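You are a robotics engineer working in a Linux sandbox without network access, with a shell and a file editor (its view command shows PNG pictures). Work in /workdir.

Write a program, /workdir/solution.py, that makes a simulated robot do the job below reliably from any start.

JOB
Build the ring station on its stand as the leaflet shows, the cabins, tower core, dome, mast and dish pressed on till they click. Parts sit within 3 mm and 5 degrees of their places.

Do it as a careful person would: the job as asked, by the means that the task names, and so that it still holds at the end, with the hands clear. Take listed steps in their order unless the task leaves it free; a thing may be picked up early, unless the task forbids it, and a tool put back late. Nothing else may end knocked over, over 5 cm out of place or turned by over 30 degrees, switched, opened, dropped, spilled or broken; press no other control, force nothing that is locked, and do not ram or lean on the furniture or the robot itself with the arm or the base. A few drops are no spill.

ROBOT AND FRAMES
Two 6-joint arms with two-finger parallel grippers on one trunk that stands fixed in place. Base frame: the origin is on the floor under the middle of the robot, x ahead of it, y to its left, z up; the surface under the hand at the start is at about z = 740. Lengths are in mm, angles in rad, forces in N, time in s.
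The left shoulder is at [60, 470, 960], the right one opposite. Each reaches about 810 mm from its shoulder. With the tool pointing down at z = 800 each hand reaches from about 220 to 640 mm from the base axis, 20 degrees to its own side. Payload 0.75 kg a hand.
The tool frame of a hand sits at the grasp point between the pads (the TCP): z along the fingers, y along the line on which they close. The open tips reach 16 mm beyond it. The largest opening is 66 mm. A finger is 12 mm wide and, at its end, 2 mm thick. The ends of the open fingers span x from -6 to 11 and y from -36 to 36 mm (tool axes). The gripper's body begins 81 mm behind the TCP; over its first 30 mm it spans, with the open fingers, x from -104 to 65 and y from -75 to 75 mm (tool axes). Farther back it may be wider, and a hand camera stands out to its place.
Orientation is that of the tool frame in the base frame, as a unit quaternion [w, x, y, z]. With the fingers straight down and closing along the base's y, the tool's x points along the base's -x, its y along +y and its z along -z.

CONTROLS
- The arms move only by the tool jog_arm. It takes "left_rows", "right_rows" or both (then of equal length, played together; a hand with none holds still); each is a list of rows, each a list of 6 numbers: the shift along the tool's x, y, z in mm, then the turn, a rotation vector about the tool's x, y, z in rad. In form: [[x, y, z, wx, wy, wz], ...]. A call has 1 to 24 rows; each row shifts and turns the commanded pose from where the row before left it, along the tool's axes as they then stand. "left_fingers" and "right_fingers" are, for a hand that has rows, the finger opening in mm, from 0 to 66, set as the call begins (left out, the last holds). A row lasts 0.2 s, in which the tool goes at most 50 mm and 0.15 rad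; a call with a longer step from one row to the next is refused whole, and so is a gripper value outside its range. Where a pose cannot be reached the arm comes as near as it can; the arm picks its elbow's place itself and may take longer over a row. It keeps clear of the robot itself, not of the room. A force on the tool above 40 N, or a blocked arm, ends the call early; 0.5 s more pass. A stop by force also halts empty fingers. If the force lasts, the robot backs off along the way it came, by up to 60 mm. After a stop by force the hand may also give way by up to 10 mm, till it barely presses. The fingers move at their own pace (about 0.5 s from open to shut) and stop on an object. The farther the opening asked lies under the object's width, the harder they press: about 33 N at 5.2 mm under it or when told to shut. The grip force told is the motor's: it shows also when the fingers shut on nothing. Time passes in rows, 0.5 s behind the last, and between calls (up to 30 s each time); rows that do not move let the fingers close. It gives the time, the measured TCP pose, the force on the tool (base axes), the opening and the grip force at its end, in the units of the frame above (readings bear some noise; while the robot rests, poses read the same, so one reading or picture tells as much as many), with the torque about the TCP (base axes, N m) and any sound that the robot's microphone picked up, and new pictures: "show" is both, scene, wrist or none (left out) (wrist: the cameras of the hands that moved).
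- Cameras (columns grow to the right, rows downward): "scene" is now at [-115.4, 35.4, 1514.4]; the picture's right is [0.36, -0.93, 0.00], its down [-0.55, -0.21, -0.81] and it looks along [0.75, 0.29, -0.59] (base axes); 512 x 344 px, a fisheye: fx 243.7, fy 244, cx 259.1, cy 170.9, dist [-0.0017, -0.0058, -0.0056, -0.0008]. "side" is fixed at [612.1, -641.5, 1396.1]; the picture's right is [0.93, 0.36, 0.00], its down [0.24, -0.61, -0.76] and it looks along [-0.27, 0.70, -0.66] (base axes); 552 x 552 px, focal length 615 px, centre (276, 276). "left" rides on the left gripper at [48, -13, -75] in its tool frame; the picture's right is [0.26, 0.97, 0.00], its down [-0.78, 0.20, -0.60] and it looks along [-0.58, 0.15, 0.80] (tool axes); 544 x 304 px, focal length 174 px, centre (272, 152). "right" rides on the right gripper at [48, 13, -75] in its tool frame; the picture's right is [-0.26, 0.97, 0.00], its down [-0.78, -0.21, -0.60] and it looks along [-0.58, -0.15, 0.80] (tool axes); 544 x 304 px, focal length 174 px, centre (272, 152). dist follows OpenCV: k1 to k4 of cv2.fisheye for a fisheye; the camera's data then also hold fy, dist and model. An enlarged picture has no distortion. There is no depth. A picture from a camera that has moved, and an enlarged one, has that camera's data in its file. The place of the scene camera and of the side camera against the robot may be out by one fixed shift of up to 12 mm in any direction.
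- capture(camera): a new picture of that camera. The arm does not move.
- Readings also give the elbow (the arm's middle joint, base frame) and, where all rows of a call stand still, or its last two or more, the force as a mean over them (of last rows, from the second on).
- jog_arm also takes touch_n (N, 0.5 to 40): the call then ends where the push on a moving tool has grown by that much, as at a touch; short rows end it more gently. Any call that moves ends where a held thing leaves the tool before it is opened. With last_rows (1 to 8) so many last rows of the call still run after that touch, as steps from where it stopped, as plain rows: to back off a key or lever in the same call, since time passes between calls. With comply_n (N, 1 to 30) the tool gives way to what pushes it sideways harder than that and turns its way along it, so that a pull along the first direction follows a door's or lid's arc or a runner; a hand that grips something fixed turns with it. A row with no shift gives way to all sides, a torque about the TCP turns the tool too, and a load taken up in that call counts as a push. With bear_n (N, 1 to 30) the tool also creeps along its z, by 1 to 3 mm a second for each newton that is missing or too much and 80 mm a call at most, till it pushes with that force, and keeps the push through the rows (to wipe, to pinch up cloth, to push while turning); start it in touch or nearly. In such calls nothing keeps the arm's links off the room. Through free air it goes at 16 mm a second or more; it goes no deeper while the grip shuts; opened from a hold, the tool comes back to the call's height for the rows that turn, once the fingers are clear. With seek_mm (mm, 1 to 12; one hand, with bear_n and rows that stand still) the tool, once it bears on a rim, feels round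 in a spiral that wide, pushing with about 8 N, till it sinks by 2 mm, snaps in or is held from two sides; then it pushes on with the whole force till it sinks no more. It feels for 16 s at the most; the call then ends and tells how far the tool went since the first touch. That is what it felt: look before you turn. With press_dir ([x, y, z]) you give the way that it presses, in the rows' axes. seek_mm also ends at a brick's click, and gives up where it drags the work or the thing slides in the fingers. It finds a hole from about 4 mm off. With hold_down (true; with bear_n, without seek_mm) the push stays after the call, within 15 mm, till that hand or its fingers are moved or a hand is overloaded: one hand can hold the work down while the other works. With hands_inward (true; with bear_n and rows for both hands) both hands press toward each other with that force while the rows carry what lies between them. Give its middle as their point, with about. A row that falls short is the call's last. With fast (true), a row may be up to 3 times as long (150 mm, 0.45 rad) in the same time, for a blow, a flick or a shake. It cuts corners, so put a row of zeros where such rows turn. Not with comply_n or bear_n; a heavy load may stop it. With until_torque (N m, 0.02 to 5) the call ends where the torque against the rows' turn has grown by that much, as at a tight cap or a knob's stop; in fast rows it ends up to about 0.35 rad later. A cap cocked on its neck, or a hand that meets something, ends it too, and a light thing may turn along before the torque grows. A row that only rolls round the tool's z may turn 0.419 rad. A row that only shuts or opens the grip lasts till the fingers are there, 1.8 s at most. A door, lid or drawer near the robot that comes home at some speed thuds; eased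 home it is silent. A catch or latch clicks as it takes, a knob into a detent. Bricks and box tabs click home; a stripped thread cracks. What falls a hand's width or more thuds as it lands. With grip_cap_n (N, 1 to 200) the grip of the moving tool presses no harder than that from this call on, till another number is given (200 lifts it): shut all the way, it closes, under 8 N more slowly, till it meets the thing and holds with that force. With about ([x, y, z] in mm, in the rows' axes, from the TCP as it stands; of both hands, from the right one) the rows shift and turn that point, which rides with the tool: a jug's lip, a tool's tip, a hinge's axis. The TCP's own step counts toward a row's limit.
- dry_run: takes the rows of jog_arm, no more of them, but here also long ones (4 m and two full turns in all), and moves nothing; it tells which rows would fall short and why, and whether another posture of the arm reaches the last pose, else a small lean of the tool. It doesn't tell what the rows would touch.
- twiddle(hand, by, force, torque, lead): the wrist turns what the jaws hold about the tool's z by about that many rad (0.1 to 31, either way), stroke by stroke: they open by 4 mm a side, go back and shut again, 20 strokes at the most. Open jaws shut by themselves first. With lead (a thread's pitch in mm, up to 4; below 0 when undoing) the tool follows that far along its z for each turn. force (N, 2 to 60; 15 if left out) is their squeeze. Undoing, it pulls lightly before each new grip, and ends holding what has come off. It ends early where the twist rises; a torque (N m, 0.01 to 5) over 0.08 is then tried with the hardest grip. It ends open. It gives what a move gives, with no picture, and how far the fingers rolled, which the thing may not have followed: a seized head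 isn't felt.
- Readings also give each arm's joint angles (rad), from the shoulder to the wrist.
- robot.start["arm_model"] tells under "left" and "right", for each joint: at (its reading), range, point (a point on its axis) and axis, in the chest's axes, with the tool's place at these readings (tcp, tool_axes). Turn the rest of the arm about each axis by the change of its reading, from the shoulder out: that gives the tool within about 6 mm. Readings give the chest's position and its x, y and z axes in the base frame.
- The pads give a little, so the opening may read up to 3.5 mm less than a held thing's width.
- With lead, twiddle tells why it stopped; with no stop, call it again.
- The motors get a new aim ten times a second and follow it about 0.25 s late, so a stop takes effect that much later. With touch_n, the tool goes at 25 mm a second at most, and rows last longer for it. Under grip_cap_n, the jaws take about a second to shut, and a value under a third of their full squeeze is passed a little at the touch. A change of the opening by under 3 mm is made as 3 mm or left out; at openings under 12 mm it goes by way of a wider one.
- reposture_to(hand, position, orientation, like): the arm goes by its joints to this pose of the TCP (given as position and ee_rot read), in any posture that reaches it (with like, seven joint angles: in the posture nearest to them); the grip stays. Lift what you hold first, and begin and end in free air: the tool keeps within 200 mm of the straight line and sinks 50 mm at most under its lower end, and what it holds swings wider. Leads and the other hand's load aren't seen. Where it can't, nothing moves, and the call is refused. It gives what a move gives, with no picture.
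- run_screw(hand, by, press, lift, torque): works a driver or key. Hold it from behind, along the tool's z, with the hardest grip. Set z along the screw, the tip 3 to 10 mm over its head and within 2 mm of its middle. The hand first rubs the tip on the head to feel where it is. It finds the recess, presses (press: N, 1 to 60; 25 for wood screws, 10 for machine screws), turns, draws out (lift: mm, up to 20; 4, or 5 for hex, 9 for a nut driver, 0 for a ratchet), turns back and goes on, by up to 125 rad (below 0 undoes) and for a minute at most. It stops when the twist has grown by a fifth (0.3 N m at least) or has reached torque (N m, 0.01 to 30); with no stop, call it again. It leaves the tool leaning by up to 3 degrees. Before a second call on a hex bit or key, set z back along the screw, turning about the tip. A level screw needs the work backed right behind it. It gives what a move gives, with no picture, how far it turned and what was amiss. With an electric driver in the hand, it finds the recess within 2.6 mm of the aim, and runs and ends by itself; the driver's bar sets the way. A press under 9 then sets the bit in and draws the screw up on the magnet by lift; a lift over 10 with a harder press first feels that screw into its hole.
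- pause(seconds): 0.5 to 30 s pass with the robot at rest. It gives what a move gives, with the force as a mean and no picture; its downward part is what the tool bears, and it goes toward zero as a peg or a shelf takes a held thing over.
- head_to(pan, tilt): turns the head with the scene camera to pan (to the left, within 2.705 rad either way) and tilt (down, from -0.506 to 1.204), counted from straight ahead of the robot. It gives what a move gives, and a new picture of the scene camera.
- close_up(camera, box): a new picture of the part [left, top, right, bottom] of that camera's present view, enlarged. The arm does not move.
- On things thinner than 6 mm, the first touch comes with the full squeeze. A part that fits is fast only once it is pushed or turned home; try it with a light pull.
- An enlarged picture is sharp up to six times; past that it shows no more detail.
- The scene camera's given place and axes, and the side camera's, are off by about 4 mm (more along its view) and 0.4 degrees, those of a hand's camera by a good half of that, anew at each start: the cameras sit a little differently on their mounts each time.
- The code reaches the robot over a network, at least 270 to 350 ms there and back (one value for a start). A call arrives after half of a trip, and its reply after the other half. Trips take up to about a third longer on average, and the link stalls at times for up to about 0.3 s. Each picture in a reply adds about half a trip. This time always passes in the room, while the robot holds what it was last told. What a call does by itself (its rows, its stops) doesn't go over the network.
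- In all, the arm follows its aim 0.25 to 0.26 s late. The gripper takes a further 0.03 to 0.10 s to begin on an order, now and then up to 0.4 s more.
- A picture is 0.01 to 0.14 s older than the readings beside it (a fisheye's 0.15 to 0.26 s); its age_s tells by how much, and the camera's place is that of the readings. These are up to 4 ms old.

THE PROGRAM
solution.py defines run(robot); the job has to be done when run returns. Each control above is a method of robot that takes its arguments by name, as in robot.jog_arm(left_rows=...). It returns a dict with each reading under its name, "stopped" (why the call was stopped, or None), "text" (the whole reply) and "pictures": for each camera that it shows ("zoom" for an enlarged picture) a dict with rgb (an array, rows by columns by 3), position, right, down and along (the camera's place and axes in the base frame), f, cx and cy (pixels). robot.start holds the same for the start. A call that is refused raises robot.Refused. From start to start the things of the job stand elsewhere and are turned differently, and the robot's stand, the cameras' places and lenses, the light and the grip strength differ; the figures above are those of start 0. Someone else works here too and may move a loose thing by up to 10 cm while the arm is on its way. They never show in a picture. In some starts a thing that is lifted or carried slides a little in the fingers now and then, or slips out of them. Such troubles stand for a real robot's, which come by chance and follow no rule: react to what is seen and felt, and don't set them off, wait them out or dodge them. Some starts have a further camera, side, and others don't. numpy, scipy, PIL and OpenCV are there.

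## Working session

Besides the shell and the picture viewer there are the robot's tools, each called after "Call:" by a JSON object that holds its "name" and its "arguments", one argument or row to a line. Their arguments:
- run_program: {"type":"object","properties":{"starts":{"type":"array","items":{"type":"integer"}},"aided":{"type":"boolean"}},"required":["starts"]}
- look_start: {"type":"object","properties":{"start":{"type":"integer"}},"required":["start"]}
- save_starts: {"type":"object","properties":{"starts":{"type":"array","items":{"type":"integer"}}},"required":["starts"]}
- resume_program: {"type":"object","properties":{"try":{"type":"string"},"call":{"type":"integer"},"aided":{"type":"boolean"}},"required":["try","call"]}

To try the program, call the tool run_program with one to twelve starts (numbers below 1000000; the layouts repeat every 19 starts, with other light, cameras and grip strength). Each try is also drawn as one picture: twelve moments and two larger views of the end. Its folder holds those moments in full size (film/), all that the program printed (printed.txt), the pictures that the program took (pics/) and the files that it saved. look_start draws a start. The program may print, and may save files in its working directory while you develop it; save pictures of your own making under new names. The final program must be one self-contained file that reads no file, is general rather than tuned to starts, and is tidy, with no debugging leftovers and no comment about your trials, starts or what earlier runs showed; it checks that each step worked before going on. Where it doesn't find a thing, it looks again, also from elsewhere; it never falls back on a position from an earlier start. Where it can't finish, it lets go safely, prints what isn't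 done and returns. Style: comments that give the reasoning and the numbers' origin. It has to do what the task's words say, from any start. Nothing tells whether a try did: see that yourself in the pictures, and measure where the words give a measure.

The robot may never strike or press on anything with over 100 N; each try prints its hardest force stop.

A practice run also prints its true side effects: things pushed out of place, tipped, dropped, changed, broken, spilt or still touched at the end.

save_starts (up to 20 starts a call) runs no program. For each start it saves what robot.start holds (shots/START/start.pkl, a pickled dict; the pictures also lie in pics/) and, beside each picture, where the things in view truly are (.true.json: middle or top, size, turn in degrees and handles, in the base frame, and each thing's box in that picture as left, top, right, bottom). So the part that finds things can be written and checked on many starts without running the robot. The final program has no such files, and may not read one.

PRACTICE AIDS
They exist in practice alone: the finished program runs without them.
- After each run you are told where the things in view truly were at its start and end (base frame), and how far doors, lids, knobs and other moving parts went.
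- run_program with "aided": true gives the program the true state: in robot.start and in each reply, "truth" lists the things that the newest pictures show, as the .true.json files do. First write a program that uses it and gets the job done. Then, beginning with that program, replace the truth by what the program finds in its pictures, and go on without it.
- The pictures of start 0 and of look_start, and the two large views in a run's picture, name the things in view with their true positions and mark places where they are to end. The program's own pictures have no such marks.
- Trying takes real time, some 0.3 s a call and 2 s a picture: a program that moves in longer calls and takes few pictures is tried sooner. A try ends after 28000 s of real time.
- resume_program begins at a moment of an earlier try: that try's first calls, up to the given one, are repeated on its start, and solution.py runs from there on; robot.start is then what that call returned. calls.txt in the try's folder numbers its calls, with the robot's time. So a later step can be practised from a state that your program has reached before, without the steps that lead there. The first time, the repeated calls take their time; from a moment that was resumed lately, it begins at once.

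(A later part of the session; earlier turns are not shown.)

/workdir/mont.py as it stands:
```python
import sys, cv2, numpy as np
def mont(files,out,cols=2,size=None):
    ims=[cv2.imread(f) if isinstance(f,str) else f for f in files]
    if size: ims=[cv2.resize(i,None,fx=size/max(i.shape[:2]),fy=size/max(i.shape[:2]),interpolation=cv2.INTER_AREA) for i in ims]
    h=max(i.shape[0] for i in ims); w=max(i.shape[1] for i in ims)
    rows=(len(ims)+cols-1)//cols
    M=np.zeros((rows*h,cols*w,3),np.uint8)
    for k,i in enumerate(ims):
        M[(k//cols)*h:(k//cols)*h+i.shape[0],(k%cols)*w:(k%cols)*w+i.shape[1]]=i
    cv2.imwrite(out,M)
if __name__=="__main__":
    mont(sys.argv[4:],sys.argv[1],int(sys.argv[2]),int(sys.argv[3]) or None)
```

```bash
cd /workdir; cat src/f_plan.py; cat dev/devrun.py; cat lg.py
```

```text
from e_scene import *

# ---------------------------------------------------------------------------------------------
# Planning: which hand takes which part how, so that it can also put it in its place
# ---------------------------------------------------------------------------------------------

# The hand in the tool's frame. A finger's sections: z, x from and to, y from and to (outward from its pad).
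FINGER = np.array([[-81, -19, 19, 8, 28], [-58, -19, 25, 8, 29], [-48, -19, 23, 8, 29], [-37, -19.5, 19.5, 4.9, 24.2],
                   [15.6, -2, 9, 0, 2.6]])
# Its body, wrist, camera housing and camera, each as its least and its greatest corner.
BOXES = np.array([[(-36, -75, -111), (36, 75, -81)], [(-42, -50, -230), (42, 50, -111)],
                  [(-106, -24, -135), (-36, 24, -88)], [(36, -27, -105), (66, 27, -68)]], float)
CORNERS = np.array([[(b[i, 0], b[j, 1], b[k, 2]) for i in (0, 1) for j in (0, 1) for k in (0, 1)] for b in BOXES]).reshape(-1, 3)
BODY_ROOM = 5.      # the body keeps this much more room than the fingertips, being farther from where the camera aims
PLAY = 4.           # room between each open finger and the part as the hand comes down
RELEASE = 3.        # and as it lets go
SIGHT = unit(TIP - (48, 0, -75))        # from the hand's camera to its fingertips


def hand_gap(P, narrow, wide):
    """About how far the nearest of the points (tool frame) is from the hand, while it opens from narrow to wide."""
    gap = 50.
    x, y, z = P[(np.abs(P[:, 0]) < 50) & (P[:, 2] > -81) & (P[:, 2] < 60)].T
    if len(x):
        x0, x1, y0, y1 = (np.interp(z, FINGER[:, 0], FINGER[:, k]) for k in range(1, 5))
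        gap = np.max([x0 - x, x - x1, y0 + narrow / 2 - np.abs(y), np.abs(y) - y1 - wide / 2, z - 15.6], 0).min()
    P = P[P[:, 2] < -30]
    for low, high in BOXES if len(P) else ():
        gap = min(gap, np.maximum(low - P, P - high).max(1).min() - BODY_ROOM)
    return gap


def tightness(gap, least=-1.):
    return np.inf if gap < least else max(0, 2.5 - gap) ** 2 / 2


class Space:
    """Everything that a hand or a carried part could run into, as points."""

    def __init__(self, scene, *without):
        self.scene = scene
        things = [scene.stand, scene.leaflet] + scene.trays + scene.loose + scene.built
        if scene.missing(KINDS['panel']):       # a panel that was overlooked would be the worst thing to run into
            things += [Thing(KINDS['panel'], H) for H in scene.holders()] * (scene.due() is not KINDS['panel'])
        P = np.concatenate([t.points() for t in things if t and t not in without])
        self.P = P[P[:, 2] > TABLE + TRAY_FLOOR + 1.5]
        self.tree = cKDTree(self.P)
        self.coarse = self.P[np.unique(np.round(self.P / 8), axis=0, return_index=True)[1]]

    def gap(self, T, narrow, wide, fine=True):
        """The room round a hand at T: to things, and to the table or tray under it."""
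        near = self.P[np.abs(self.P - T[:3, 3]).max(1) < 70] if fine else self.P[:0]
        gap = hand_gap(carry(inv(T), np.r_[near, self.coarse]), narrow, wide)
        tips = carry(T, [(x, y, 15.6) for x in (-2, 9) for y in (-wide / 2 - 2, wide / 2 + 2)])
        body = carry(T, CORNERS)
        return min(gap, (tips[:, 2] - self.scene.floor(tips)).min() + 1.5, body[:, 2].min() - TABLE - TRAY_FLOOR - BODY_ROOM)

    def part_gap(self, kind, T):
        return self.tree.query(carry(T, kind.skin[::5]), distance_upper_bound=40)[0].min()

    def cost(self, T, width, opening, least):
        """What it costs to have the hand come down to T and go up again, open round a part."""
        gap = np.inf
        for lift in (0, 12, 35):
            gap = min(gap, self.gap(shift(0, 0, lift) @ T, width + 1, opening))
            if gap < least:
                break
        return tightness(gap, least)


class Grasp:
    """G is the tool's pose in the part's frame.

    A skewed grasp comes in turned by skew, and the closing fingers swing the part round to match."""

    def __init__(self, G, width, cost, middle=None, skew=np.eye(4), play=PLAY):
        self.G, self.width, self.cost, self.middle = G, width, cost, middle
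        self.skew, self.opening = skew, min(width + 2 * play, 66)

    def varied(self, R, yaw, roll, lift, play):
        """For a part that lies as R says: skewed, less deep, or with the fingers opened less."""
        up = R[2, :3]
        skew = pose(turn(yaw * up) @ turn(roll * np.cross(self.G[:3, 1], up)), self.middle) @ shift(*-self.middle)
        new = Grasp(self.G, self.width, self.cost + 2 + 10 * yaw ** 2 + 40 * roll ** 2 + (lift > 0) + (play < PLAY),
                    self.middle, skew, play + 12 * abs(yaw) + 4 * abs(roll))
        tips = [(x, side * (new.opening / 2 + 2.4), 15.6) for x in (-1.1, 8.4) for side in (1, -1)]
        new.G = shift(*up * max(lift, 1.2 - carry(R @ skew @ self.G, tips)[:, 2].min())) @ self.G
        return new


@lru_cache(None)
def grasps(kind, rest):
    """The ways to hold a part that lies so: each level pinch, either way round, leaning about the closing line."""
    R, out = kind.rests[rest], []
    up = R[2, :3]
    for middle, line, width, depth, cost in kind.pinches:
        if abs(up @ line) > .2:
            continue
        for y in (np.array(line, float), -np.array(line, float)):
            z = -unit(up - (up @ y) * y)
            for lean in rad(np.arange(-91, 92, 7)):
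                G = pose(np.c_[np.cross(y, z), y, z], middle) @ about_y(lean) @ shift(*depth * UP - TIP)
                # The fingertips' lower corner stays a millimetre above the floor.
                lift = max(0, 1.2 - carry(R @ G, [(-1.1, 0, 15.6), (8.4, 0, 15.6)])[:, 2].min())
                G = shift(*lift * up) @ G
                clear = carry(R @ G, CORNERS)[:, 2].min() > BODY_ROOM + 2
                if clear and lift < depth - .3 and hand_gap(carry(inv(G), kind.skin), width + 2 * PLAY, 66) > 0:
                    out.append(Grasp(G, width, cost + (lean / .8) ** 2 + 2 * (lift / depth) ** 2, np.array(middle, float)))
    return out


@lru_cache(None)
def awkward_grasps(kind, rest, changes, free):
    """Grasps for a part that is hemmed in or barely in reach, with so many changes each. Only a free part can swing."""
    R, out = kind.rests[rest], []
    upright = abs(R[2, 2]) > .99
    yaws = (0, -.3, .3, -.6, .6) if free and not (kind.symmetry == ROUND and upright) else (0,)
    plain = sorted(grasps(kind, rest), key=lambda g: g.cost)[:120 // changes ** 2]
    for yaw, roll, lift, play in product(yaws, (0, -.12, .12, -.22, .22) if free else (0,), (0, 3.5), (PLAY, 2)):
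        if (yaw != 0) + (roll != 0) + (lift != 0) + (play != PLAY) == changes:
            out += [g.varied(R, yaw, roll, lift, play) for g in plain]
    # A round part on its side has to be gripped beyond its axis.
    least = 1.2 if kind.symmetry == ROUND and not upright else -1
    return [g for g in out if (g.middle - carry(g.G, TIP)) @ R[2, :3] > least]


@lru_cache(None)
def presses(kind):
    """The ways to set the fingertips on top of a part, by their ends or, leaning, by their lower corners."""
    (height, opening), out = kind.top, []
    for lean in rad(np.arange(-48, 49, 8)):
        G = shift(0, 0, height) @ DOWN @ about_y(lean) @ shift(*np.sign(lean) * np.array([4., 0, 0]) - TIP)
        if hand_gap(carry(inv(shift(0, 0, 2) @ G), kind.skin), opening, opening) > 0:
            out.append(Grasp(G, opening, 4 * lean * lean))
    return out


class Choices:
    """One hand's poses for each grasp (rows) of a part at each of some poses (columns), with their costs.

    Reach is costed for all at once. Room is slow to reckon, so it is added only where a plan would use it."""

    def __init__(self, arm, space, grasps, poses, least=-1., above=0., picking=False):
        self.space, self.grasps, self.poses, self.least = space, grasps, poses, least
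        self.arm, self.openings = arm, [g.opening if picking else g.width + 2 * RELEASE for g in grasps]
        self.tools = poses @ np.reshape([g.skew @ g.G if picking else g.G for g in grasps], (-1, 1, 4, 4))
        strain = np.maximum(arm.strain(self.tools), arm.strain(shift(0, 0, above) @ self.tools)) if above else arm.strain(self.tools)
        # The camera judges distance least well, so it should look down on the part rather than across.
        lean, slant = (np.arccos(np.clip(-self.tools[..., 2, :3] @ line, -1, 1)) for line in (UP, SIGHT))
        self.costs = strain + .5 * lean ** 2 + (2.5 if above else .7) * slant ** 2
        if picking:      # a hand that is already over the part had better not turn far
            near = norm(arm.tool()[:3, 3] - poses[0][:3, 3]) < 200
            self.costs += (1.5 if near else .1) * np.abs(arm.joints_for(self.tools) - arm.q)[..., 3:].max(-1)
        self.known = np.zeros(self.costs.shape, bool)

    def confirm(self, b, k):
        """True if that cost was final already."""
        if self.known[b, k]:
            return True
        self.known[b, k] = True
        self.costs[b, k] += self.space.cost(self.tools[b, k], self.grasps[b].width, self.openings[b], self.least)
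        return False

    def best(self):
        """The final cost and the column of each grasp's best pose."""
        for b, row in enumerate(self.costs):
            while np.isfinite(row.min()) and not self.confirm(b, row.argmin()):
                pass
        return self.costs.min(1), self.costs.argmin(1)

    def winner(self, own):
        """The least cost of all, with each grasp's own added, and its row and column."""
        while self.costs.size:
            total = self.costs + np.reshape(own, (-1, 1))
            b, k = np.unravel_index(total.argmin(), total.shape)
            if np.isinf(total[b, k]) or self.confirm(b, k):
                return total[b, k], b, k
        return np.inf, 0, 0


class Plan:
    """arm takes thing, which lies at source, by grasp and brings it to target: into its place, or else onto the table."""

    def __init__(self, cost, arm, thing, grasp, source, target, place):
        self.cost, self.arm, self.thing, self.grasp = cost, arm, thing, grasp
        self.source, self.target, self.place = source, target, place

    @property
    def tool(self):
        """The hand's pose for taking the thing."""
        return self.source @ self.grasp.skew @ self.grasp.G


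def cheapest(plans):
    return min((p for p in plans if p and np.isfinite(p.cost)), key=lambda p: p.cost, default=None)


# The rests that a part may be set down in, with their costs, if not only its first. A round part on its side may roll.
RELAY_RESTS = {'core': {1: 0, 0: 2}, 'panel': {1: 0}, 'cabin': {0: 0, 1: 2}}


class Planner:
    def __init__(self, scene, arms):
        self.scene, self.arms = scene, arms
        self.least = -1.        # the least room round the fingers as they come down on a part

    def picks(self, arm, thing, space):
        """The grasps by which that hand can take the thing, with their costs and the thing's pose for each."""
        rest, poses = thing.kind.lying(thing.T)
        free, out = thing.place is None and self.scene.holder_of(thing.kind, thing.T) is None, []
        if norm(thing.centre - arm.shoulder) > STRETCH + HAND + 50:
            return out
        for changes, enough in ((0, 6), (1, 12), (2, 0)):
            options = awkward_grasps(thing.kind, rest, changes, free) if changes else grasps(thing.kind, rest)
            costs, columns = Choices(arm, space, options, poses, self.least, picking=True).best()
            out += [(c + g.cost + thing.failures(arm, g), g, poses[k]) for c, g, k in zip(costs, options, columns) if np.isfinite(c)]
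            out.sort(key=lambda pick: pick[0])
            if out and out[0][0] < enough:
                break
        return out

    def fittings(self, arm, kind, options, places, space):
        poses = np.concatenate([self.scene.stand.T @ place @ kind.spins for place in places])
        return Choices(arm, space, options, poses, least=.5, above=30)

    def direct(self, thing, arms, held=None, instead_of=None):
        """The best way to take the thing and fit it in one go: into an open place, or into that of another part."""
        space, plans = Space(self.scene, thing, instead_of), []
        places = [instead_of.place] if instead_of else self.scene.open_places(thing.kind)
        for arm in arms:
            picks = held or self.picks(arm, thing, space)
            ends = self.fittings(arm, thing.kind, [p[1] for p in picks], places, space)
            cost, b, k = ends.winner([p[0] for p in picks])
            if np.isfinite(cost):
                plans.append(Plan(cost, arm, thing, *picks[b][1:], ends.poses[k], places[k // thing.kind.symmetry]))
        return cheapest(plans)

    def spots(self, thing, rest, space):
        """Poses on bare table or tray where a part might be set down. One that is not due keeps away from those that are."""
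        due, out = [t.centre[:2] for t in self.scene.loose if t.kind is self.scene.due() is not thing.kind], []
        for spot in product(np.arange(310, 610, 30), np.arange(-480, 391, 30)):
            if self.scene.inland(spot) > 25 and space.tree.query((*spot, TABLE + 10))[0] > 22 and all(norm(p - spot) > 110 for p in due):
                T = shift(*spot, self.scene.floor((*spot, 0)))
                out += [T @ about_z(k * PI / 12) @ thing.kind.rests[rest] for k in range(24)]
        return np.reshape(out, (-1, 4, 4))

    def relay_cost(self, thing):
        """Setting a part down and taking it anew; dearer each time, so that it doesn't go on for ever."""
        return 5. + 4 * thing.relays

    def by_relay(self, thing, arms, held=None):
        """The first half of the best way that sets the thing down once, for the other hand or another grasp."""
        kind, space, best = thing.kind, Space(self.scene, thing), None
        firsts = [(arm, held or self.picks(arm, thing, space)[:40]) for arm in arms]
        for rest, extra in RELAY_RESTS.get(kind.name, {0: 0}).items():
            spots, extra = self.spots(thing, rest, space), extra + self.relay_cost(thing)
            same = kind.symmetry if abs(kind.rests[rest][2, 2]) > .99 else 1
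            halves = [[], []]
            for arm, picks in firsts:
                if picks and len(spots):
                    halves[0].append((Choices(arm, space, [p[1] for p in picks], spots, 1.), np.array([p[0] for p in picks]), picks))
            for arm in self.arms if halves[0] else ():
                options = grasps(kind, rest)
                costs = self.fittings(arm, kind, options, self.scene.open_places(kind), space).best()[0] + [g.cost for g in options]
                keep = [b for b in np.argsort(costs)[:25] if np.isfinite(costs[b])]
                if keep:
                    halves[1].append((Choices(arm, space, [options[b] for b in keep], spots, 1.), costs[keep], None))
            if not all(halves):
                continue
            crowding = np.full(len(spots) // same, np.nan)
            members = np.arange(len(spots)).reshape(-1, same, 24 // same).transpose(0, 2, 1).reshape(-1, same)
            for _ in range(1500):
                totals = [np.array([(c.costs + own[:, None]).min(0) for c, own, _ in half]) for half in halves]
                total = extra + sum(t.min(0)[members].min(1) for t in totals) + np.nan_to_num(crowding, nan=0, posinf=np.inf)
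                n = total.argmin()
                if not total[n] < (best.cost if best else np.inf):
                    break
                if np.isnan(crowding[n]):
                    for m in np.argsort(total)[:40]:
                        crowding[m] = tightness(space.part_gap(kind, spots[members[m, 0]]) / 6, 1)
                    continue
                chosen = []
                for half, t in zip(halves, totals):
                    h, i = np.unravel_index(t[:, members[n]].argmin(), (len(half), same))
                    choices, own, picks = half[h]
                    chosen.append((choices, (choices.costs[:, members[n, i]] + own).argmin(), members[n, i], picks))
                if all([choices.confirm(b, k) for choices, b, k, _ in chosen]):
                    choices, b, k, picks = chosen[0]
                    best = Plan(total[n], choices.arm, thing, picks[b][1], picks[b][2], spots[k], None)
                    break
        return best

    def by_stand(self, things):
        """With no room on the table within both hands' reach, the stand can serve: a part that doesn't click moves
        on from an easy place to the hard one, and leaves its own to one of the things."""
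        plans = []
        for old in self.scene.built:
            plan = old.kind is things[0].kind and not old.kind.clicks and self.direct(old, self.arms)
            after = plan and cheapest(self.direct(t, self.arms, instead_of=old) for t in things)
            if after:
                plan.cost += after.cost + self.relay_cost(old) + 5
                plans.append(plan)
        return cheapest(plans)

    def by_clearing(self, things):
        """Sets down elsewhere a neighbour that keeps the hands from one of the things."""
        for thing in things:
            for other in sorted(self.scene.loose, key=lambda t: norm(t.centre - thing.centre))[1:4]:
                space = Space(self.scene, thing, other)
                if other.kind is not thing.kind and any(p[0] < 8 for arm in self.arms for p in self.picks(arm, thing, space)):
                    plan = self.by_relay(other, self.arms)
                    if plan:
                        return plan

    def aside(self, thing, arms, held=None):
        """Sets the thing down wherever there is room, away from where it lay and the nearer the middle the better."""
        space, plans = Space(self.scene, thing), []
        spots = self.spots(thing, 1 if thing.kind.name == 'panel' else thing.kind.lying(thing.T)[0], space)
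        middles = spots[:, :3, :3] @ thing.kind.middle + spots[:, :3, 3]
        extra = norm(middles - (380, 0, TABLE), axis=1) / 100 + 9 * (norm(middles - thing.centre, axis=1) < 60) + 30
        extra += [tightness(space.part_gap(thing.kind, T) / 6, 1) for T in spots]
        for arm in arms:
            picks = held or self.picks(arm, thing, space)[:10]
            choices = Choices(arm, space, [p[1] for p in picks], spots, 1.)
            choices.costs += extra
            cost, b, k = choices.winner([p[0] for p in picks])
            if np.isfinite(cost):
                plans.append(Plan(cost, arm, thing, *picks[b][1:], spots[k], None))
        return cheapest(plans)

    def move(self, thing, arm):
        """That hand's best move with the thing."""
        best = self.direct(thing, [arm]) if thing.kind is self.scene.due() else None
        if thing.place is None and (best is None or best.cost > self.relay_cost(thing) + 4):
            best = cheapest([best, self.by_relay(thing, [arm])]) or self.aside(thing, [arm])
        return best

    def plan(self, things):
        """The best next move toward fitting one of the things, or None. The roundabout ways are tried only if need be."""
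        best = cheapest(self.direct(t, self.arms) for t in things)
        for thing in sorted(things, key=lambda t: len(t.failed)):
            if best is None or best.place is not None and best.cost > self.relay_cost(thing) + 4:
                best = cheapest([best, self.by_relay(thing, self.arms)])
        if best is None or best.cost > 14:
            best = cheapest([best, self.by_stand(things)])
        return best or self.by_clearing(things) or cheapest(self.aside(t, self.arms) for t in things)

    def onward(self, arm, hopeful=True):
        """How to go on with a part in the hand, as it sits there: into its place, or else down somewhere.

        If it has slid too far for that, it is set down as if it had not, and the table pushes it straight."""
        held, thing = arm.held, arm.held.thing
        now = Grasp(inv(held.P), held.width, 0)
        best = hopeful and thing.kind is self.scene.due() and self.direct(thing, [arm], [(0, now, None)])
        for way in (self.by_relay, self.aside):
            for grasp in (now, held.grasp):
                best = best or way(thing, [arm], [(0, grasp, None)])
        return best or Plan(0, arm, thing, held.grasp, None, held.source, None)

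    def pressing(self, thing):
        """A hand and its pose for pressing on a part that stands on its pegs."""
        space, options = Space(self.scene, thing), presses(thing.kind)
        poses = np.array([thing.T @ about_z(k * PI / 12) for k in range(24)])
        winners = [Choices(arm, space, options, poses, .5, 30).winner([g.cost for g in options]) for arm in self.arms]
        return cheapest(Plan(cost, arm, thing, options[b], None, poses[k], thing.place) for arm, (cost, b, k) in zip(self.arms, winners))
"""dev only: runs the Builder with logging, overlays and checkpoints"""
from dv import *
import h_build, g_job, traceback, glob, copyreg
from h_build import *
from rec import Rec
class Stop(Exception): pass
copyreg.pickle(Kind,lambda k:(kind_of,(k.name,)))
def kind_of(n): return KINDS[n]
def run(robot,stop=None,resume=None,hook=None,most=6):
    R=Rec(robot);os.makedirs('dbg',exist_ok=True);Builder.MOST_TROUBLES=most
    def say(*a,show=None):
        R.say(*a)
        if show:
            v,items=show
            cv2.imwrite('dbg/%04d_%s.jpg'%(R.n,a[0]),draw(v,items,2),[1,80])
            w=v.variant();w.kept={};w.cover=w.cover.astype(np.float32);pickle.dump((w,items),open('dbg/%04d_%s.pkl'%(R.n,a[0]),'wb')) if KEEP else None
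    h_build.say=g_job.say=say
    def wire(b,r):
        b.robot=b.scene.robot=r
        for a in b.arms: a.robot=r;a.reply={k:v for k,v in a.reply.items() if k!='pictures'}
    def checkpoint(b,name):
        wire(b,None);pickle.dump(b,open('ck%d.pkl'%R.n,'wb'));wire(b,R);R.say('== checkpoint',name,len(b.scene.built),'cpu %.0f'%time.process_time())
        if stop and stop(b,name): raise Stop
    Builder.checkpoint=checkpoint
    try:
        if resume:
            b=pickle.load(open(resume,'rb'));wire(b,R);R.n=int(resume.split('ck')[-1][:-4])
        else:
            b=Builder(R)
        if hook: hook(b,R)
        else: b.build();b.finish();print(b.undone());R.say('undone',b.undone())
    except Stop: pass
    except Exception: R.say(traceback.format_exc());print(traceback.format_exc()[-600:])
    import resource
    R.say('end cpu %.0f mem %.0f'%(time.process_time(),resource.getrusage(0).ru_maxrss/1024))
KEEP=True
import sys,re
"""lg.py run from to [regex]"""
d,a,b=sys.argv[1],int(sys.argv[2]),int(sys.argv[3]);pat=sys.argv[4] if len(sys.argv)>4 else '.'
import glob
for l in open(glob.glob('/workdir/runs/'+d+'*')[0]+'/log.txt'):
    m=re.match(r'\s*([\d.]+) #(\d+) (.*)',l)
    if not m:
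        if re.search(pat,l): print(l.rstrip()[:200])
        continue
    n,t=int(m[2]),m[3]
    if not a<=n<=b: continue
    if t.startswith('   >'):
        t=re.sub(r"\{.*\}","",t);t=re.sub(r"stops so far: \d+, the hardest at \d+ N( / )?","",t)
        if len(t.split())<=2: continue
    t=re.sub(r' +',' ',t).replace('[ ','[').replace(' ]',']');t=re.sub(r' sd \[.*','',t)
    if re.search(pat,t): print(n,t[:230])
```

```bash
cd /workdir; cat src/b_models.py; python3 lg.py 025_start4 670 790 '^(?!reposture|jog|close_up)' | cut -c1-170
```

```text
from a_geo import *

# A colour as log(red / blue) and log(green / sqrt(red blue)), which shade leaves alone, and how far
# each may stray with the light and the camera's cast.
GREY, WHITE, ORANGE, BLUE, RED, YELLOW, NAVY, SLATE = range(1, 9)
TINTS = {GREY: (-.1, 0, .27, .12), WHITE: (0, 0, .25, .12), ORANGE: (1.55, .1, .7, .22), BLUE: (-1.35, 0, .6, .25),
         RED: (1.2, -.5, .8, .3), YELLOW: (1.5, .52, .75, .22), NAVY: (-.6, -.17, .6, .14), SLATE: (-.42, .04, .25, .12)}
#DEV
import sys; sys.path.insert(0, '/workdir/src')
def m_stand(p):
    zt=p['zt'];z0=zt-p['th'];a=p['aw'];hub=p['hub'];x0,x1,w=p['x0'],p['x1'],p['pw']
    xa=np.sqrt(hub**2-a*a)
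    arm=prism([(xa,-a),(x0,-a),(x0,a),(xa,a)],z0,zt)
    arm=arm.without(lambda m:(m[:,0]>x0-.01)|((m[:,0]<xa+.01)&(np.abs(m[:,1])<a-.01)))
    pad=prism([(x0,-w),(x1,-w),(x1,w),(x0,w),(x0,a),(x0,-a)],zt-p['pth'],zt)
    pad=pad.without(lambda m:(m[:,0]<x0+.01)&(np.abs(m[:,1])<a-.01))
    peg=lathe([(p['pr'],zt),(p['pr'],p['pz']),(p['pr']-p['pc'],p['ptop'])],16)
    arm=arm+pad+join(peg.at(shift(p['px'],s*p['py'],0)) for s in(1,-1))
    s0,s1,sw,sz=p['s0'],p['s1'],p['sw'],p['sz']
    slot=block(s0,s1,-sw,sw,zt,sz)+mark(rectangle(p['m0'],p['m1'],-p['mw'],p['mw'],sz))
    H=lathe([(hub,z0),(hub,zt)],64).without(lambda m:np.abs(m[:,:2]).min(1)<a)
    return (join(arm.at(about_z(k*PI/2)) for k in range(4))+slot+slot.at(about_z(PI))+H
        +lathe([(p['cr'],zt),(p['cr'],p['ctop']-p['cc']),(p['cr']-p['cc'],p['ctop'])],24)
        +lathe([(p['dr'],0),(p['dr'],p['dh'])],64)).painted(GREY)
def m_segment(p):
    ri,ro,A,h=p['ri'],p['ro'],p['A']/80,p['h'];n=20
    a=np.linspace(-A,A,n+1)
    out=[(ro*np.cos(t),ro*np.sin(t)) for t in a]+[(ri*np.cos(t),ri*np.sin(t)) for t in a[::-1]]
    cap=[t for k in range(n) for t in((k,k+1,2*n-k),(k,2*n-k,2*n+1-k))]
    S=prism(out,0,h,cap)
    for s in(1,-1): S=S+mark(circle(p['hr'],h,20)+[p['hx'],s*p['hy'],0])+mark(circle(p['hr'],0,20)+[p['hx'],s*p['hy'],0],-UP)
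    for k in(-1.5,-.5,.5,1.5):
        S=S+mark(rectangle(p['w0'],p['w1'],-p['ww'],p['ww'],h)).at(about_z(k*p['wp']/80))
    return S.at(shift(-80,0,0)).painted(WHITE)
def m_cabin(p):
    S=block(-p['l'],p['l'],-p['w'],p['w'],0,p['h'])
    for k in(-1,0,1):
        for s in(1,-1): S=S+wall_mark(k*p['wp']-p['ww'],k*p['wp']+p['ww'],p['w0'],p['w1'],s*(p['w']+.1))
    stud=lathe([(p['sr'],p['h']),(p['sr'],p['top'])],12)
    return (S+join(stud.at(shift(i*p['sx'],j*p['sy'],0)) for i in(-1.5,-.5,.5,1.5) for j in(-.5,.5))).painted(ORANGE)
def m_core(p):
    r,g,c=p['r'],p['g'],p['c']
    pr=[(r,0)]
    for z in(p['g1'],p['g2']): pr+=[(r,z-p['gw']),(g,z-p['gw']+c),(g,z+p['gw']-c),(r,z+p['gw'])]
    pr+=[(r,p['h']),(p['pr'],p['h']),(p['pr'],p['top']-p['pc']),(p['pr']-p['pc'],p['top'])]
    return (lathe(pr,32)+mark(circle(p['hr'],0),-UP)).painted(GREY)
def m_deck(p):
    r,h=p['r'],p['h']
    return (lathe([(r-p['c'],0),(r,p['c']),(r,p['z1']),(p['r2'],h)],48,smooth=[1,3])+mark(circle(p['hr'],h))+mark(circle(p['hr'],0),-UP)).painted(BLUE)
def m_dome(p):
    a=np.linspace(0,p['amax']/10,9)
    pr=[(p['r'],0)]+[(p['r']*np.cos(t),p['z1']+p['b']*np.sin(t)) for t in a]
    return (lathe(pr,36,smooth=range(1,10))+mark(circle(p['hr'],p['h'],20))+mark(circle(p['br'],0),-UP)).painted(WHITE)
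def m_mast(p):
    c=p['c']
    return lathe([(p['br']-c,0),(p['br'],c),(p['br'],p['z1']),(p['fr'],p['z1']),(p['fr'],p['z2']),(p['r'],p['z3']),(p['r'],p['z4']),(p['r2'],p['z5']),(p['tr'],p['z5']),(p['tr'],p['top']-c),(p['tr']-c,p['top'])],24,smooth=[6]).painted(RED)
def m_dish(p):
    return lathe([(p['hr'],0),(p['hr'],p['z1']),(p['r'],p['z2']),(p['r'],p['top']),(p['ri'],p['top']),(2,p['zb']),(p['pr'],p['zb']),(p['pr'],p['pt'])],36,smooth=[5,6]).painted(YELLOW)
def m_panel(p):
    w,t=p['w'],p['t']
    S=block(-w,w,-t,t,p['z0'],p['top'])
    for s in(1,-1):
        for i in(-.5,.5):
            for j in(-1.5,-.5,.5,1.5):
                x=i*p['cx'];z=p['cz']+j*p['cp'];S=S+wall_mark(x-p['cw'],x+p['cw'],z-p['ch'],z+p['ch'],s*(t+.1))
    return S.painted(NAVY)+block(-p['tw'],p['tw'],-p['tt'],p['tt'],0,p['z0']).painted(GREY)
def m_tray(p):
    x,y,w,h,f=p['x'],p['y'],p['w'],p['h'],5
    S=block(-x,x,-y,y,0,h);S=Shape(S.ends,S.normals,S.sharp,block(-x,x,-y,y,0,f).tris)
    S=S+join(mark(rectangle(w-x,x-w,w-y,y-w,z)) for z in (f+.05,h))
    return S+Shape(tris=join([block(-x,w-x,-y,y,0,h),block(x-w,x,-y,y,0,h),block(-x,x,-y,w-y,0,h),block(-x,x,y-w,y,0,h)]).tris)
def m_ring_tray(p): return m_tray(p).painted(SLATE)
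def m_tower_tray(p):
    S=m_tray(p)
    for k in 'abc': S=S+lathe([(p[k+'r'],5),(p[k+'r'],p[k+'h'])],16).at(shift(p[k+'x'],p[k+'y'],0))
    S=S+block(-p['mw'],p['mw'],-p['mw'],p['mw'],5,p['mh']).at(shift(p['mx'],p['my'],0))
    for s in(1,-1): S=S+block(-p['pt'],p['pt'],-p['pw'],p['pw'],5,p['ph']).at(shift(p['px'],s*p['py'],0))
    return S.painted(SLATE)
def m_leaflet(p):
    w,b=p['w'],p['b'];N=(-1,0,0)
    S=block(0,4,-w,w,0,p['h'])
    def box(y0,y1,z0,z1): return mark([(-.1,y0,z0),(-.1,y1,z0),(-.1,y1,z1),(-.1,y0,z1)],N)
    S=S+box(b-w,p['y1'],b,p['z1'])+box(p['y2'],w-b,b,p['z1'])
    return S.at(about_y(p['lean']/100))
PAR=dict(
 ring_tray=dict(x=140,y=119.5,w=2.7,h=8.8),
 tower_tray=dict(x=130,y=99.5,w=2.7,h=8.8,ax=26,ay=50.5,ar=4.7,ah=14.5,bx=-69,by=56,br=4.7,bh=13.5,cx=-69,cy=-57,cr=2.3,ch=11,mx=-84,my=0,mw=8,mh=17,px=97,py=45,pt=7.5,pw=15.6,ph=17.5),
 leaflet=dict(w=212,h=310,b=8.3,y1=-52.5,y2=100.3,z1=96,lean=52.4),
 stand=dict(zt=48,th=7.55,pth=7.5,aw=8,hub=22,x0=68.15,x1=90.3,pw=22.75,pr=2.45,ptop=67,pz=65.8,pc=1.2,px=80,py=12,s0=34.1,s1=61.85,sw=5.85,sz=60,m0=37.3,m1=58.7,mw=2.6,cr=4.93,ctop=62,cc=1.2,dr=60,dh=9),
 segment=dict(ri=72.2,ro=89.1,A=60.6,h=9.5,hr=2.7,hx=65.2,hy=48.08,w0=77.4,w1=84.2,ww=5.4,wp=16.7),
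 cabin=dict(l=20.75,w=9.85,h=17.55,wp=12,ww=3,w0=8.3,w1=13.2,sr=2.4,top=19.2,sx=8,sy=8),
 core=dict(r=14,g=13,c=1,g1=10.5,g2=33.5,gw=2.5,h=44,pr=4.93,top=63,pc=1.2,hr=6.2),
 deck=dict(r=25,h=10,z1=8,r2=22,hr=6.2,c=1),
 dome=dict(r=17,z1=10,b=14,amax=13.8,h=23.5,hr=3.2,br=6.2),
 mast=dict(br=2.4,c=.9,z1=9,fr=7,z2=11,r=4.8,z3=13,z4=31,r2=3.8,z5=35,tr=2.4,top=42),
 dish=dict(hr=7,z1=7,r=18,z2=14,top=18,ri=16.7,zb=11,pr=1.3,pt=17),
 panel=dict(w=16,t=2,z0=20,top=76,tw=10.7,tt=1.5,cx=14.35,cz=48.15,cp=13.66,cw=6.6,ch=6.1))
MK=dict(ring_tray=m_ring_tray,tower_tray=m_tower_tray,leaflet=m_leaflet,stand=m_stand,segment=m_segment,cabin=m_cabin,core=m_core,deck=m_deck,dome=m_dome,mast=m_mast,dish=m_dish,panel=m_panel)
SHAPES={k:MK[k](PAR[k]) for k in MK}
#END
# The head camera resolves about a millimetre, so studs and grooves only blur its matches.
SKETCHES = dict(SHAPES,
                ring_tray=SHAPES['ring_tray'].without(lambda m: (np.abs(m[:, :2]) < (139, 119)).all(1)),
                tower_tray=SHAPES['tower_tray'].without(lambda m: (np.abs(np.abs(m[:, :2]) - (127.3, 96.8)) < .01).any(1)),
                cabin=SHAPES['cabin'].without(lambda m: (m[:, 2] > 17) & (np.abs(m[:, :2]) < (18, 8)).all(1)),
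                core=(lathe([(14, 0), (14, 44), (4.9, 44), (4.9, 63)], 32) + mark(circle(6.2, 0), -UP)).painted(GREY),
                mast=lathe([(2.4, 0), (2.4, 9), (7, 9), (4.8, 13), (4.8, 34), (2.4, 35), (2.4, 42)], 16, range(7)).painted(RED))


def fingers(opening):
    """The two fingers in the tool's frame; only their tapering ends have edges to be fitted."""
    out = Shape()
    for side in (1, -1):
        def section(x0, x1, y0, y1, z):
            return rectangle(x0, x1, *sorted((side * (y0 + opening / 2), side * (y1 + opening / 2))), z)
        knee = section(-19.5, 19.3, 4.9, 24.2, -37)
        end = loft([knee, section(-1.1, 8.4, 0, 2.4, 15.6)], ()).without(lambda m: m[:, 2] < -36)
        end.sharp[:] = False
        root = loft([section(-19, 19, 8, 28, -81), section(-19, 25, 8, 29, -58), section(-17, 22.5, 8, 29, -48), knee], ())
        out = out + end + Shape(tris=root.tris)
    return out
670  > reposture_to heard: snap
670 pressed 16 [-0.31 -0.04 -0.29 -0.31 0.11 -0.05] [3.5 2.4 19.5]
671 relaxed [-0.34 -0.25 -0.2 -0.38 0.04 0.27] [-1.7 -1.4 5.]
674 station match 0.81 n 233 [-0.06 0.07 -0.45 0.02 0.02 -0.09]
674 placed dish clicked match 0.88 n 335 [-0.07 -0.11 0.72 -0.19 0.33 -0.04]
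674 == checkpoint panel 13 cpu 60
678 inspect panel match 0.80 n 119 [2.18 -0.14 -0.95] tilt 0.2
678 pick right panel cost 0.6 lean 14 width 4 skew [0. 0. 0.] [495.16 -341.16 807.22] 
681 second match 0.54 n 383 [2.46 0.41 -0.01]
684 at grasp [-0.32 -0.44 0.41 -0. 0.27 0.24] [1.8 -0.7 2.8]
685 gripped 1.9
687 tray match 0.77 n 300 [3.26 0.11 -0.48 -0.05 -0.18 -0.35]
690 held match 0.69 n 209 [0.24 -0.21 -1.29 0.25 0.04 0.92]
691 station match 0.78 n 282 [-0.41 0.01 -0.5 0.06 0.1 -0.01]
697 held match 0.73 n 205 [-0.78 0.1 3.04 -0.25 0.11 -2.]
697 station match 0.80 n 230 [0.34 0.07 -0.02 -0.03 0.07 0.09]
697 miss [-0.31 -0.72 3.53 -0.67 -0.3 -1.59]
701 lined up [-0.61 0.43 -0.04 -0.23 -0.18 0.18]
702 lowered 13.0 [0.31 -0. -13.05 -0.04 -0.23 -0.03] [-3.8 -2.8 1.]
703 lowered 10.5 [0.99 -0.06 -9.75 0.11 -0.48 -0.05] [-6.8 -4.5 0.6]
704 lowered 7.5 [0.31 0.17 -7.01 0.2 -0.43 -0.15] [-4.5 -3. 1.6]
705 lowered 4.0 [-0.4 0.23 -2.89 0.12 -0.2 0.03] [4.2 2.8 2.6]
706 lowered 0.5 [-0.41 0.04 -0.79 0.05 -0.06 0.11] [1.9 0.5 3.5]
707 pressed 4 [-0.43 0.28 2.2 0.06 0.02 0.06] [3.1 1.4 4.3]
708 relaxed [-0.57 0.02 2.7 -0.05 0.12 0.13] [8.4 5.9 8.7]
711 station match 0.81 n 232 [0.23 0.11 -0.29 0.09 0.06 0.03]
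711 placed panel match 0.85 n 277 [0.72 -0.23 15.57 2.48 3.21 -0.79]
715 station match 0.82 n 249 [0.11 -0.05 -0.28 0.07 0.09 0.02]
720 pressed 5 [0.16 -1.79 -0.38 0.06 0.17 -0.2] [4. 3.3 11.]
721 pressed 10 [0.35 -1.77 -0.3 -0.13 0.01 -0.16] [6.3 4.1 18.4]
722 relaxed [1.13 -0.44 -0.61 0.08 -0.23 -0.12] [-5.4 -3.7 4.9]
725 station match 0.87 n 243 [0.06 -0.12 -0.21 0.06 0.08 -0.04]
725 placed panel match 0.81 n 425 [0.38 -2.17 4.79 -0.86 0.99 6.25]
729 station match 0.85 n 247 [0.16 0.03 -0.11 0.08 0.07 -0.02]
736 pressed 5 [1.33 1.27 4.6 0.49 -0.27 -0.07] [1.3 1.3 5.2]
737 relaxed [1.1 1.17 5.09 0.42 -0.2 -0.05] [-4.9 -3.9 4.2]
740 station match 0.85 n 228 [0.01 -0.26 -0.23 0.05 0.11 -0.]
740 placed panel match 0.77 n 426 [0.21 -2.54 9.65 -1.37 -1.16 7.7]
740 == checkpoint panel 14 cpu 66
744 inspect panel match 0.85 n 121 [-2.74 -3.14 -2.1] tilt 3.8
744 pick right panel cost 0.7 lean 3 width 4 skew [0. 0. 0.] [493.96 -433.32 805.84] 
747 second match 0.78 n 429 [-2.38 -0.62 0.11]
753 at grasp [0.22 -0.12 0.35 -0.18 0.17 -0.08] [-7.6 0.1 0.7]
754 gripped 1.8
756 tray match 0.72 n 349 [-1.64 -0.05 0.02 0.13 -0.33 -0.67]
759 held match 0.82 n 285 [3.74 -0.77 7.41 -0.64 4.91 0.48]
762 held match 0.81 n 283 [-0.32 -0.08 0.93 0.03 0. -0.25]
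763 station match 0.81 n 222 [-0.24 0.1 -0.15 -0. 0.21 -0.01]
767 held match 0.88 n 270 [-1.28 -0.08 -0.58 0.19 -1.03 -0.46]
767 station match 0.76 n 212 [0.11 -0.11 0.45 -0.03 -0.09 0.03]
767 miss [-1.65 0.29 0.39 0.63 0.82 -0.47]
771 held match 0.85 n 266 [0.16 -0.09 -0.26 0.19 0.02 -0.17]
771 station match 0.78 n 208 [0.12 -0.16 0.35 -0.02 -0.06 0.06]
771 miss [-0.06 -0.24 -0.05 0.23 -0.03 -0.17]
774 lined up [0.08 -0.1 -0.35 0.27 -0.06 0.06]
775 lowered 13.0 [-0.67 -0.71 -12.66 0.24 -0.02 0.08] [-2.1 -2.4 0.5]
776 lowered 10.5 [0.45 0.5 -9.91 0.6 -0.36 0.08] [-3.1 -2. 1.5]
777 lowered 7.5 [-0.3 -0.3 -7.92 0.47 -0.24 0.09] [-0.7 -1.6 1.8]
778 lowered 4.0 [0.52 0.6 -4.54 0.38 -0.12 0.12] [0.4 -0.4 3.6]
779 lowered 0.5 [-0.21 0.2 -1.53 0.35 -0.12 0.19] [-0.3 -1.2 7.]
780 pressed 4 [-0.55 -0.2 -1.55 0.13 0.11 0.21] [1.5 1.5 11.8]
781 relaxed [-0.49 -0.34 -1.46 -0.08 -0.04 0.25] [3.8 3.4 7.7]
784 station match 0.83 n 267 [0.09 -0.04 -0.14 -0.09 0.1 0.01]
784 placed panel match 0.79 n 412 [-0.04 -0. 3.14 0.77 -0.88 -3.31]
788 station match 0.81 n 179 [-0.07 -0.17 0.16 -0.09 0.21 0.]
```

```bash
cd /workdir; ls runs/025_start4*/dbg | sed -n '/^06[7-9]\|^07/p' | grep jpg | tr '\n' ' '; D=$(ls -d runs/025_start4*); python3 mont.py /tmp/m.png 3 600 $D/dbg/0681_second.jpg $D/dbg/0690_held.jpg $D/dbg/0697_station.jpg $D/dbg/0711_placed.jpg $D/dbg/0725_placed.jpg $D/dbg/0740_placed.jpg
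```

```text
0674_placed.jpg 0674_station.jpg 0678_inspect.jpg 0681_second.jpg 0687_tray.jpg 0690_held.jpg 0691_station.jpg 0697_station.jpg 0711_placed.jpg 0711_station.jpg 0715_station.jpg 0725_placed.jpg 0725_station.jpg 0729_station.jpg 0740_placed.jpg 0740_station.jpg 0744_inspect.jpg 0747_second.jpg 0756_tray.jpg 0763_station.jpg 0767_station.jpg 0771_station.jpg 0784_placed.jpg 0784_station.jpg 0788_station.jpg 
```

View /tmp/m.png

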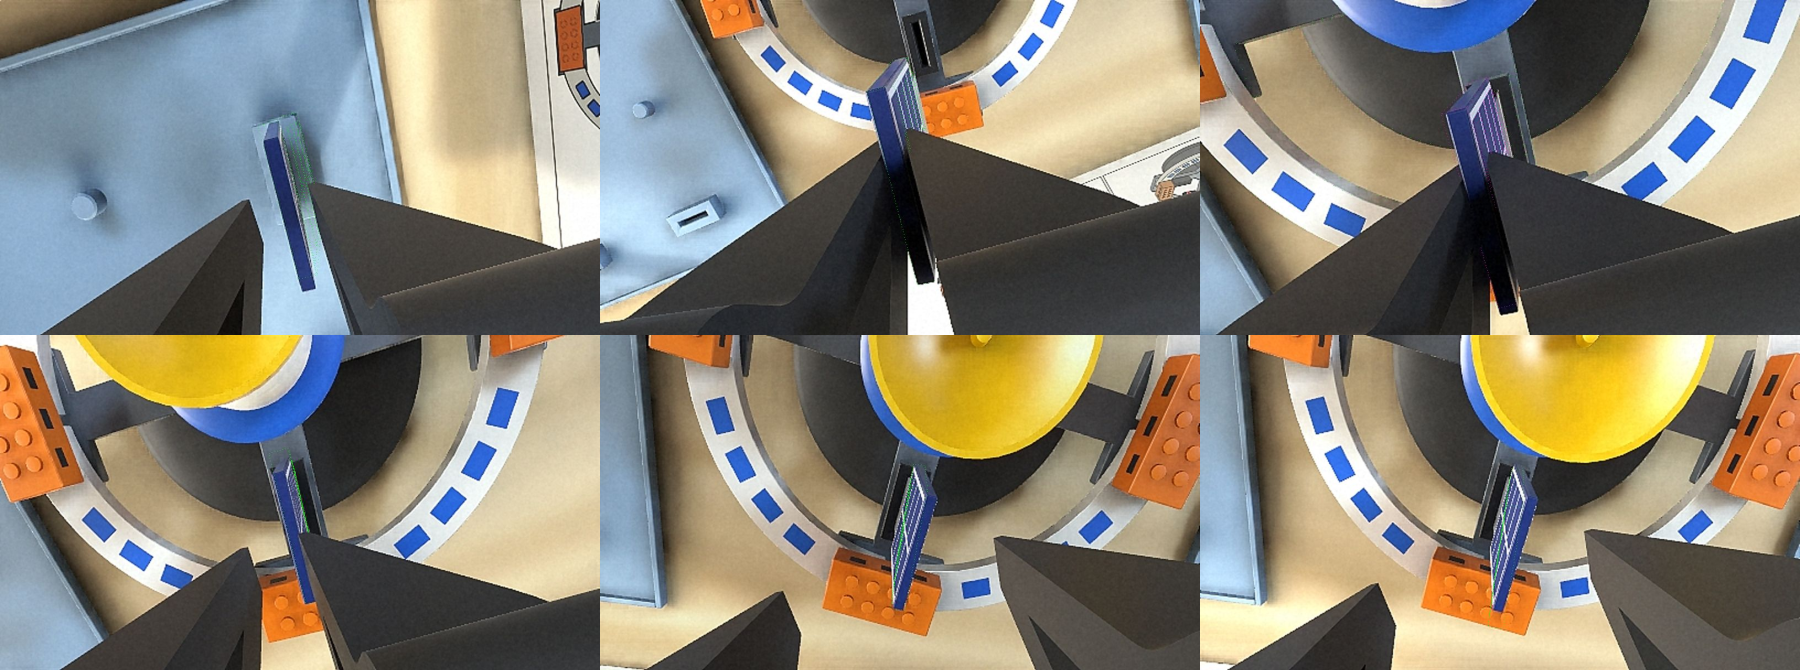

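```bash
cd /workdir; D=$(ls -d runs/025_start4*); ls $D $D/film; cat showtruth.py | head -30; cat dev/rec.py
```

```text
runs/025_start4:
calls.txt
ck120.pkl
ck159.pkl
ck196.pkl
ck224.pkl
ck266.pkl
ck304.pkl
ck347.pkl
ck411.pkl
ck451.pkl
ck476.pkl
ck518.pkl
ck556.pkl
ck595.pkl
ck637.pkl
ck674.pkl
ck740.pkl
ck80.pkl
dbg
film
film.png
log.txt
pics
printed.txt
solution.py

runs/025_start4/film:
00_0s.png
01_40s.png
02_89s.png
03_137s.png
04_189s.png
05_264s.png
06_420s.png
07_575s.png
08_712s.png
09_834s.png
10_1027s.png
11_1183s.png
import json,glob,sys
def truth(s):
    T={}
    for f in sorted(glob.glob(f'shots/{s}/pics/*.true.json')):
        for t in json.load(open(f))['things']:
            T[(t['name'],tuple(t['centre']))]=t
    return [T[k] for k in sorted(T)]
if __name__=="__main__":
  for s in sys.argv[1:]:
    print('start',s, len(glob.glob(f'shots/{s}/pics/*side.png')))
    last=None; line=''
    for t in truth(s):
        if t['name']!=last: line+=('\n' if t['name'] in('ring segment','cabin','deck ring','solar panel','station stand') else '')+'  '+t['name'][:9]+':'
        last=t['name']
        line+=' (%d %d %d y%d t%d)'%(*t['centre'],t['yaw'],t['tilt'])
    print(line[1:])
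"""dev only: wraps the robot, logs calls to calls.log, keeps the last truth"""
import numpy as np, time, pickle, os
class Rec:
    def __init__(s,robot):
        s.r=robot;s.start=robot.start;s.Refused=robot.Refused;s.truth={};s.f=open('log.txt','a');s.t=0;s.n=0;s.take(robot.start)
    def take(s,r):
        if r.get('truth'): s.last_truth=r['truth']
        s.t=r.get('time_s',s.t)
    def say(s,*a):
        print('%6.1f #%d'%(s.t,s.n),*a,file=s.f,flush=True)
    def __getattr__(s,name):
        fn=getattr(s.r,name)
        def call(**k):
            r=fn(**k);s.n+=1;s.take(r)
            if name!='close_up':
                ex=[l for l in r['text'].split('\n') if not l.startswith(('left joints','right joints','left_','right_','time_s','chest','head pan')) and l.strip()]
                if ex: s.say('   >',name,{a:b for a,b in k.items() if 'rows' not in a and a!='show'},' / '.join(ex)[:400])
            return r
        return call
```

```bash
cd /workdir; D=$(ls -d runs/025_start4*); python3 -c "
from PIL import Image
im=Image.open('$D/film.png');print(im.size)
"; cat $D/printed.txt | tail -30 | cut -c1-300; python3 - <<E
import cv2
a=cv2.imread('$D/dbg/0740_placed.jpg');b=cv2.imread('$D/dbg/0711_placed.jpg');c=cv2.imread('$D/dbg/0697_station.jpg')
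print(a.shape)
h,w=a.shape[:2]
import numpy as np
o=np.hstack([cv2.resize(x[int(h*.15):int(h*.95),int(w*.35):int(w*.65)],None,fx=1.5,fy=1.5) for x in (c,b,a)])
cv2.imwrite('/tmp/m.png',o);print(o.shape)
E
```

```text
(1280, 1000)
['a panel has not gone home']
(608, 1088, 3)
(729, 1470, 3)
```

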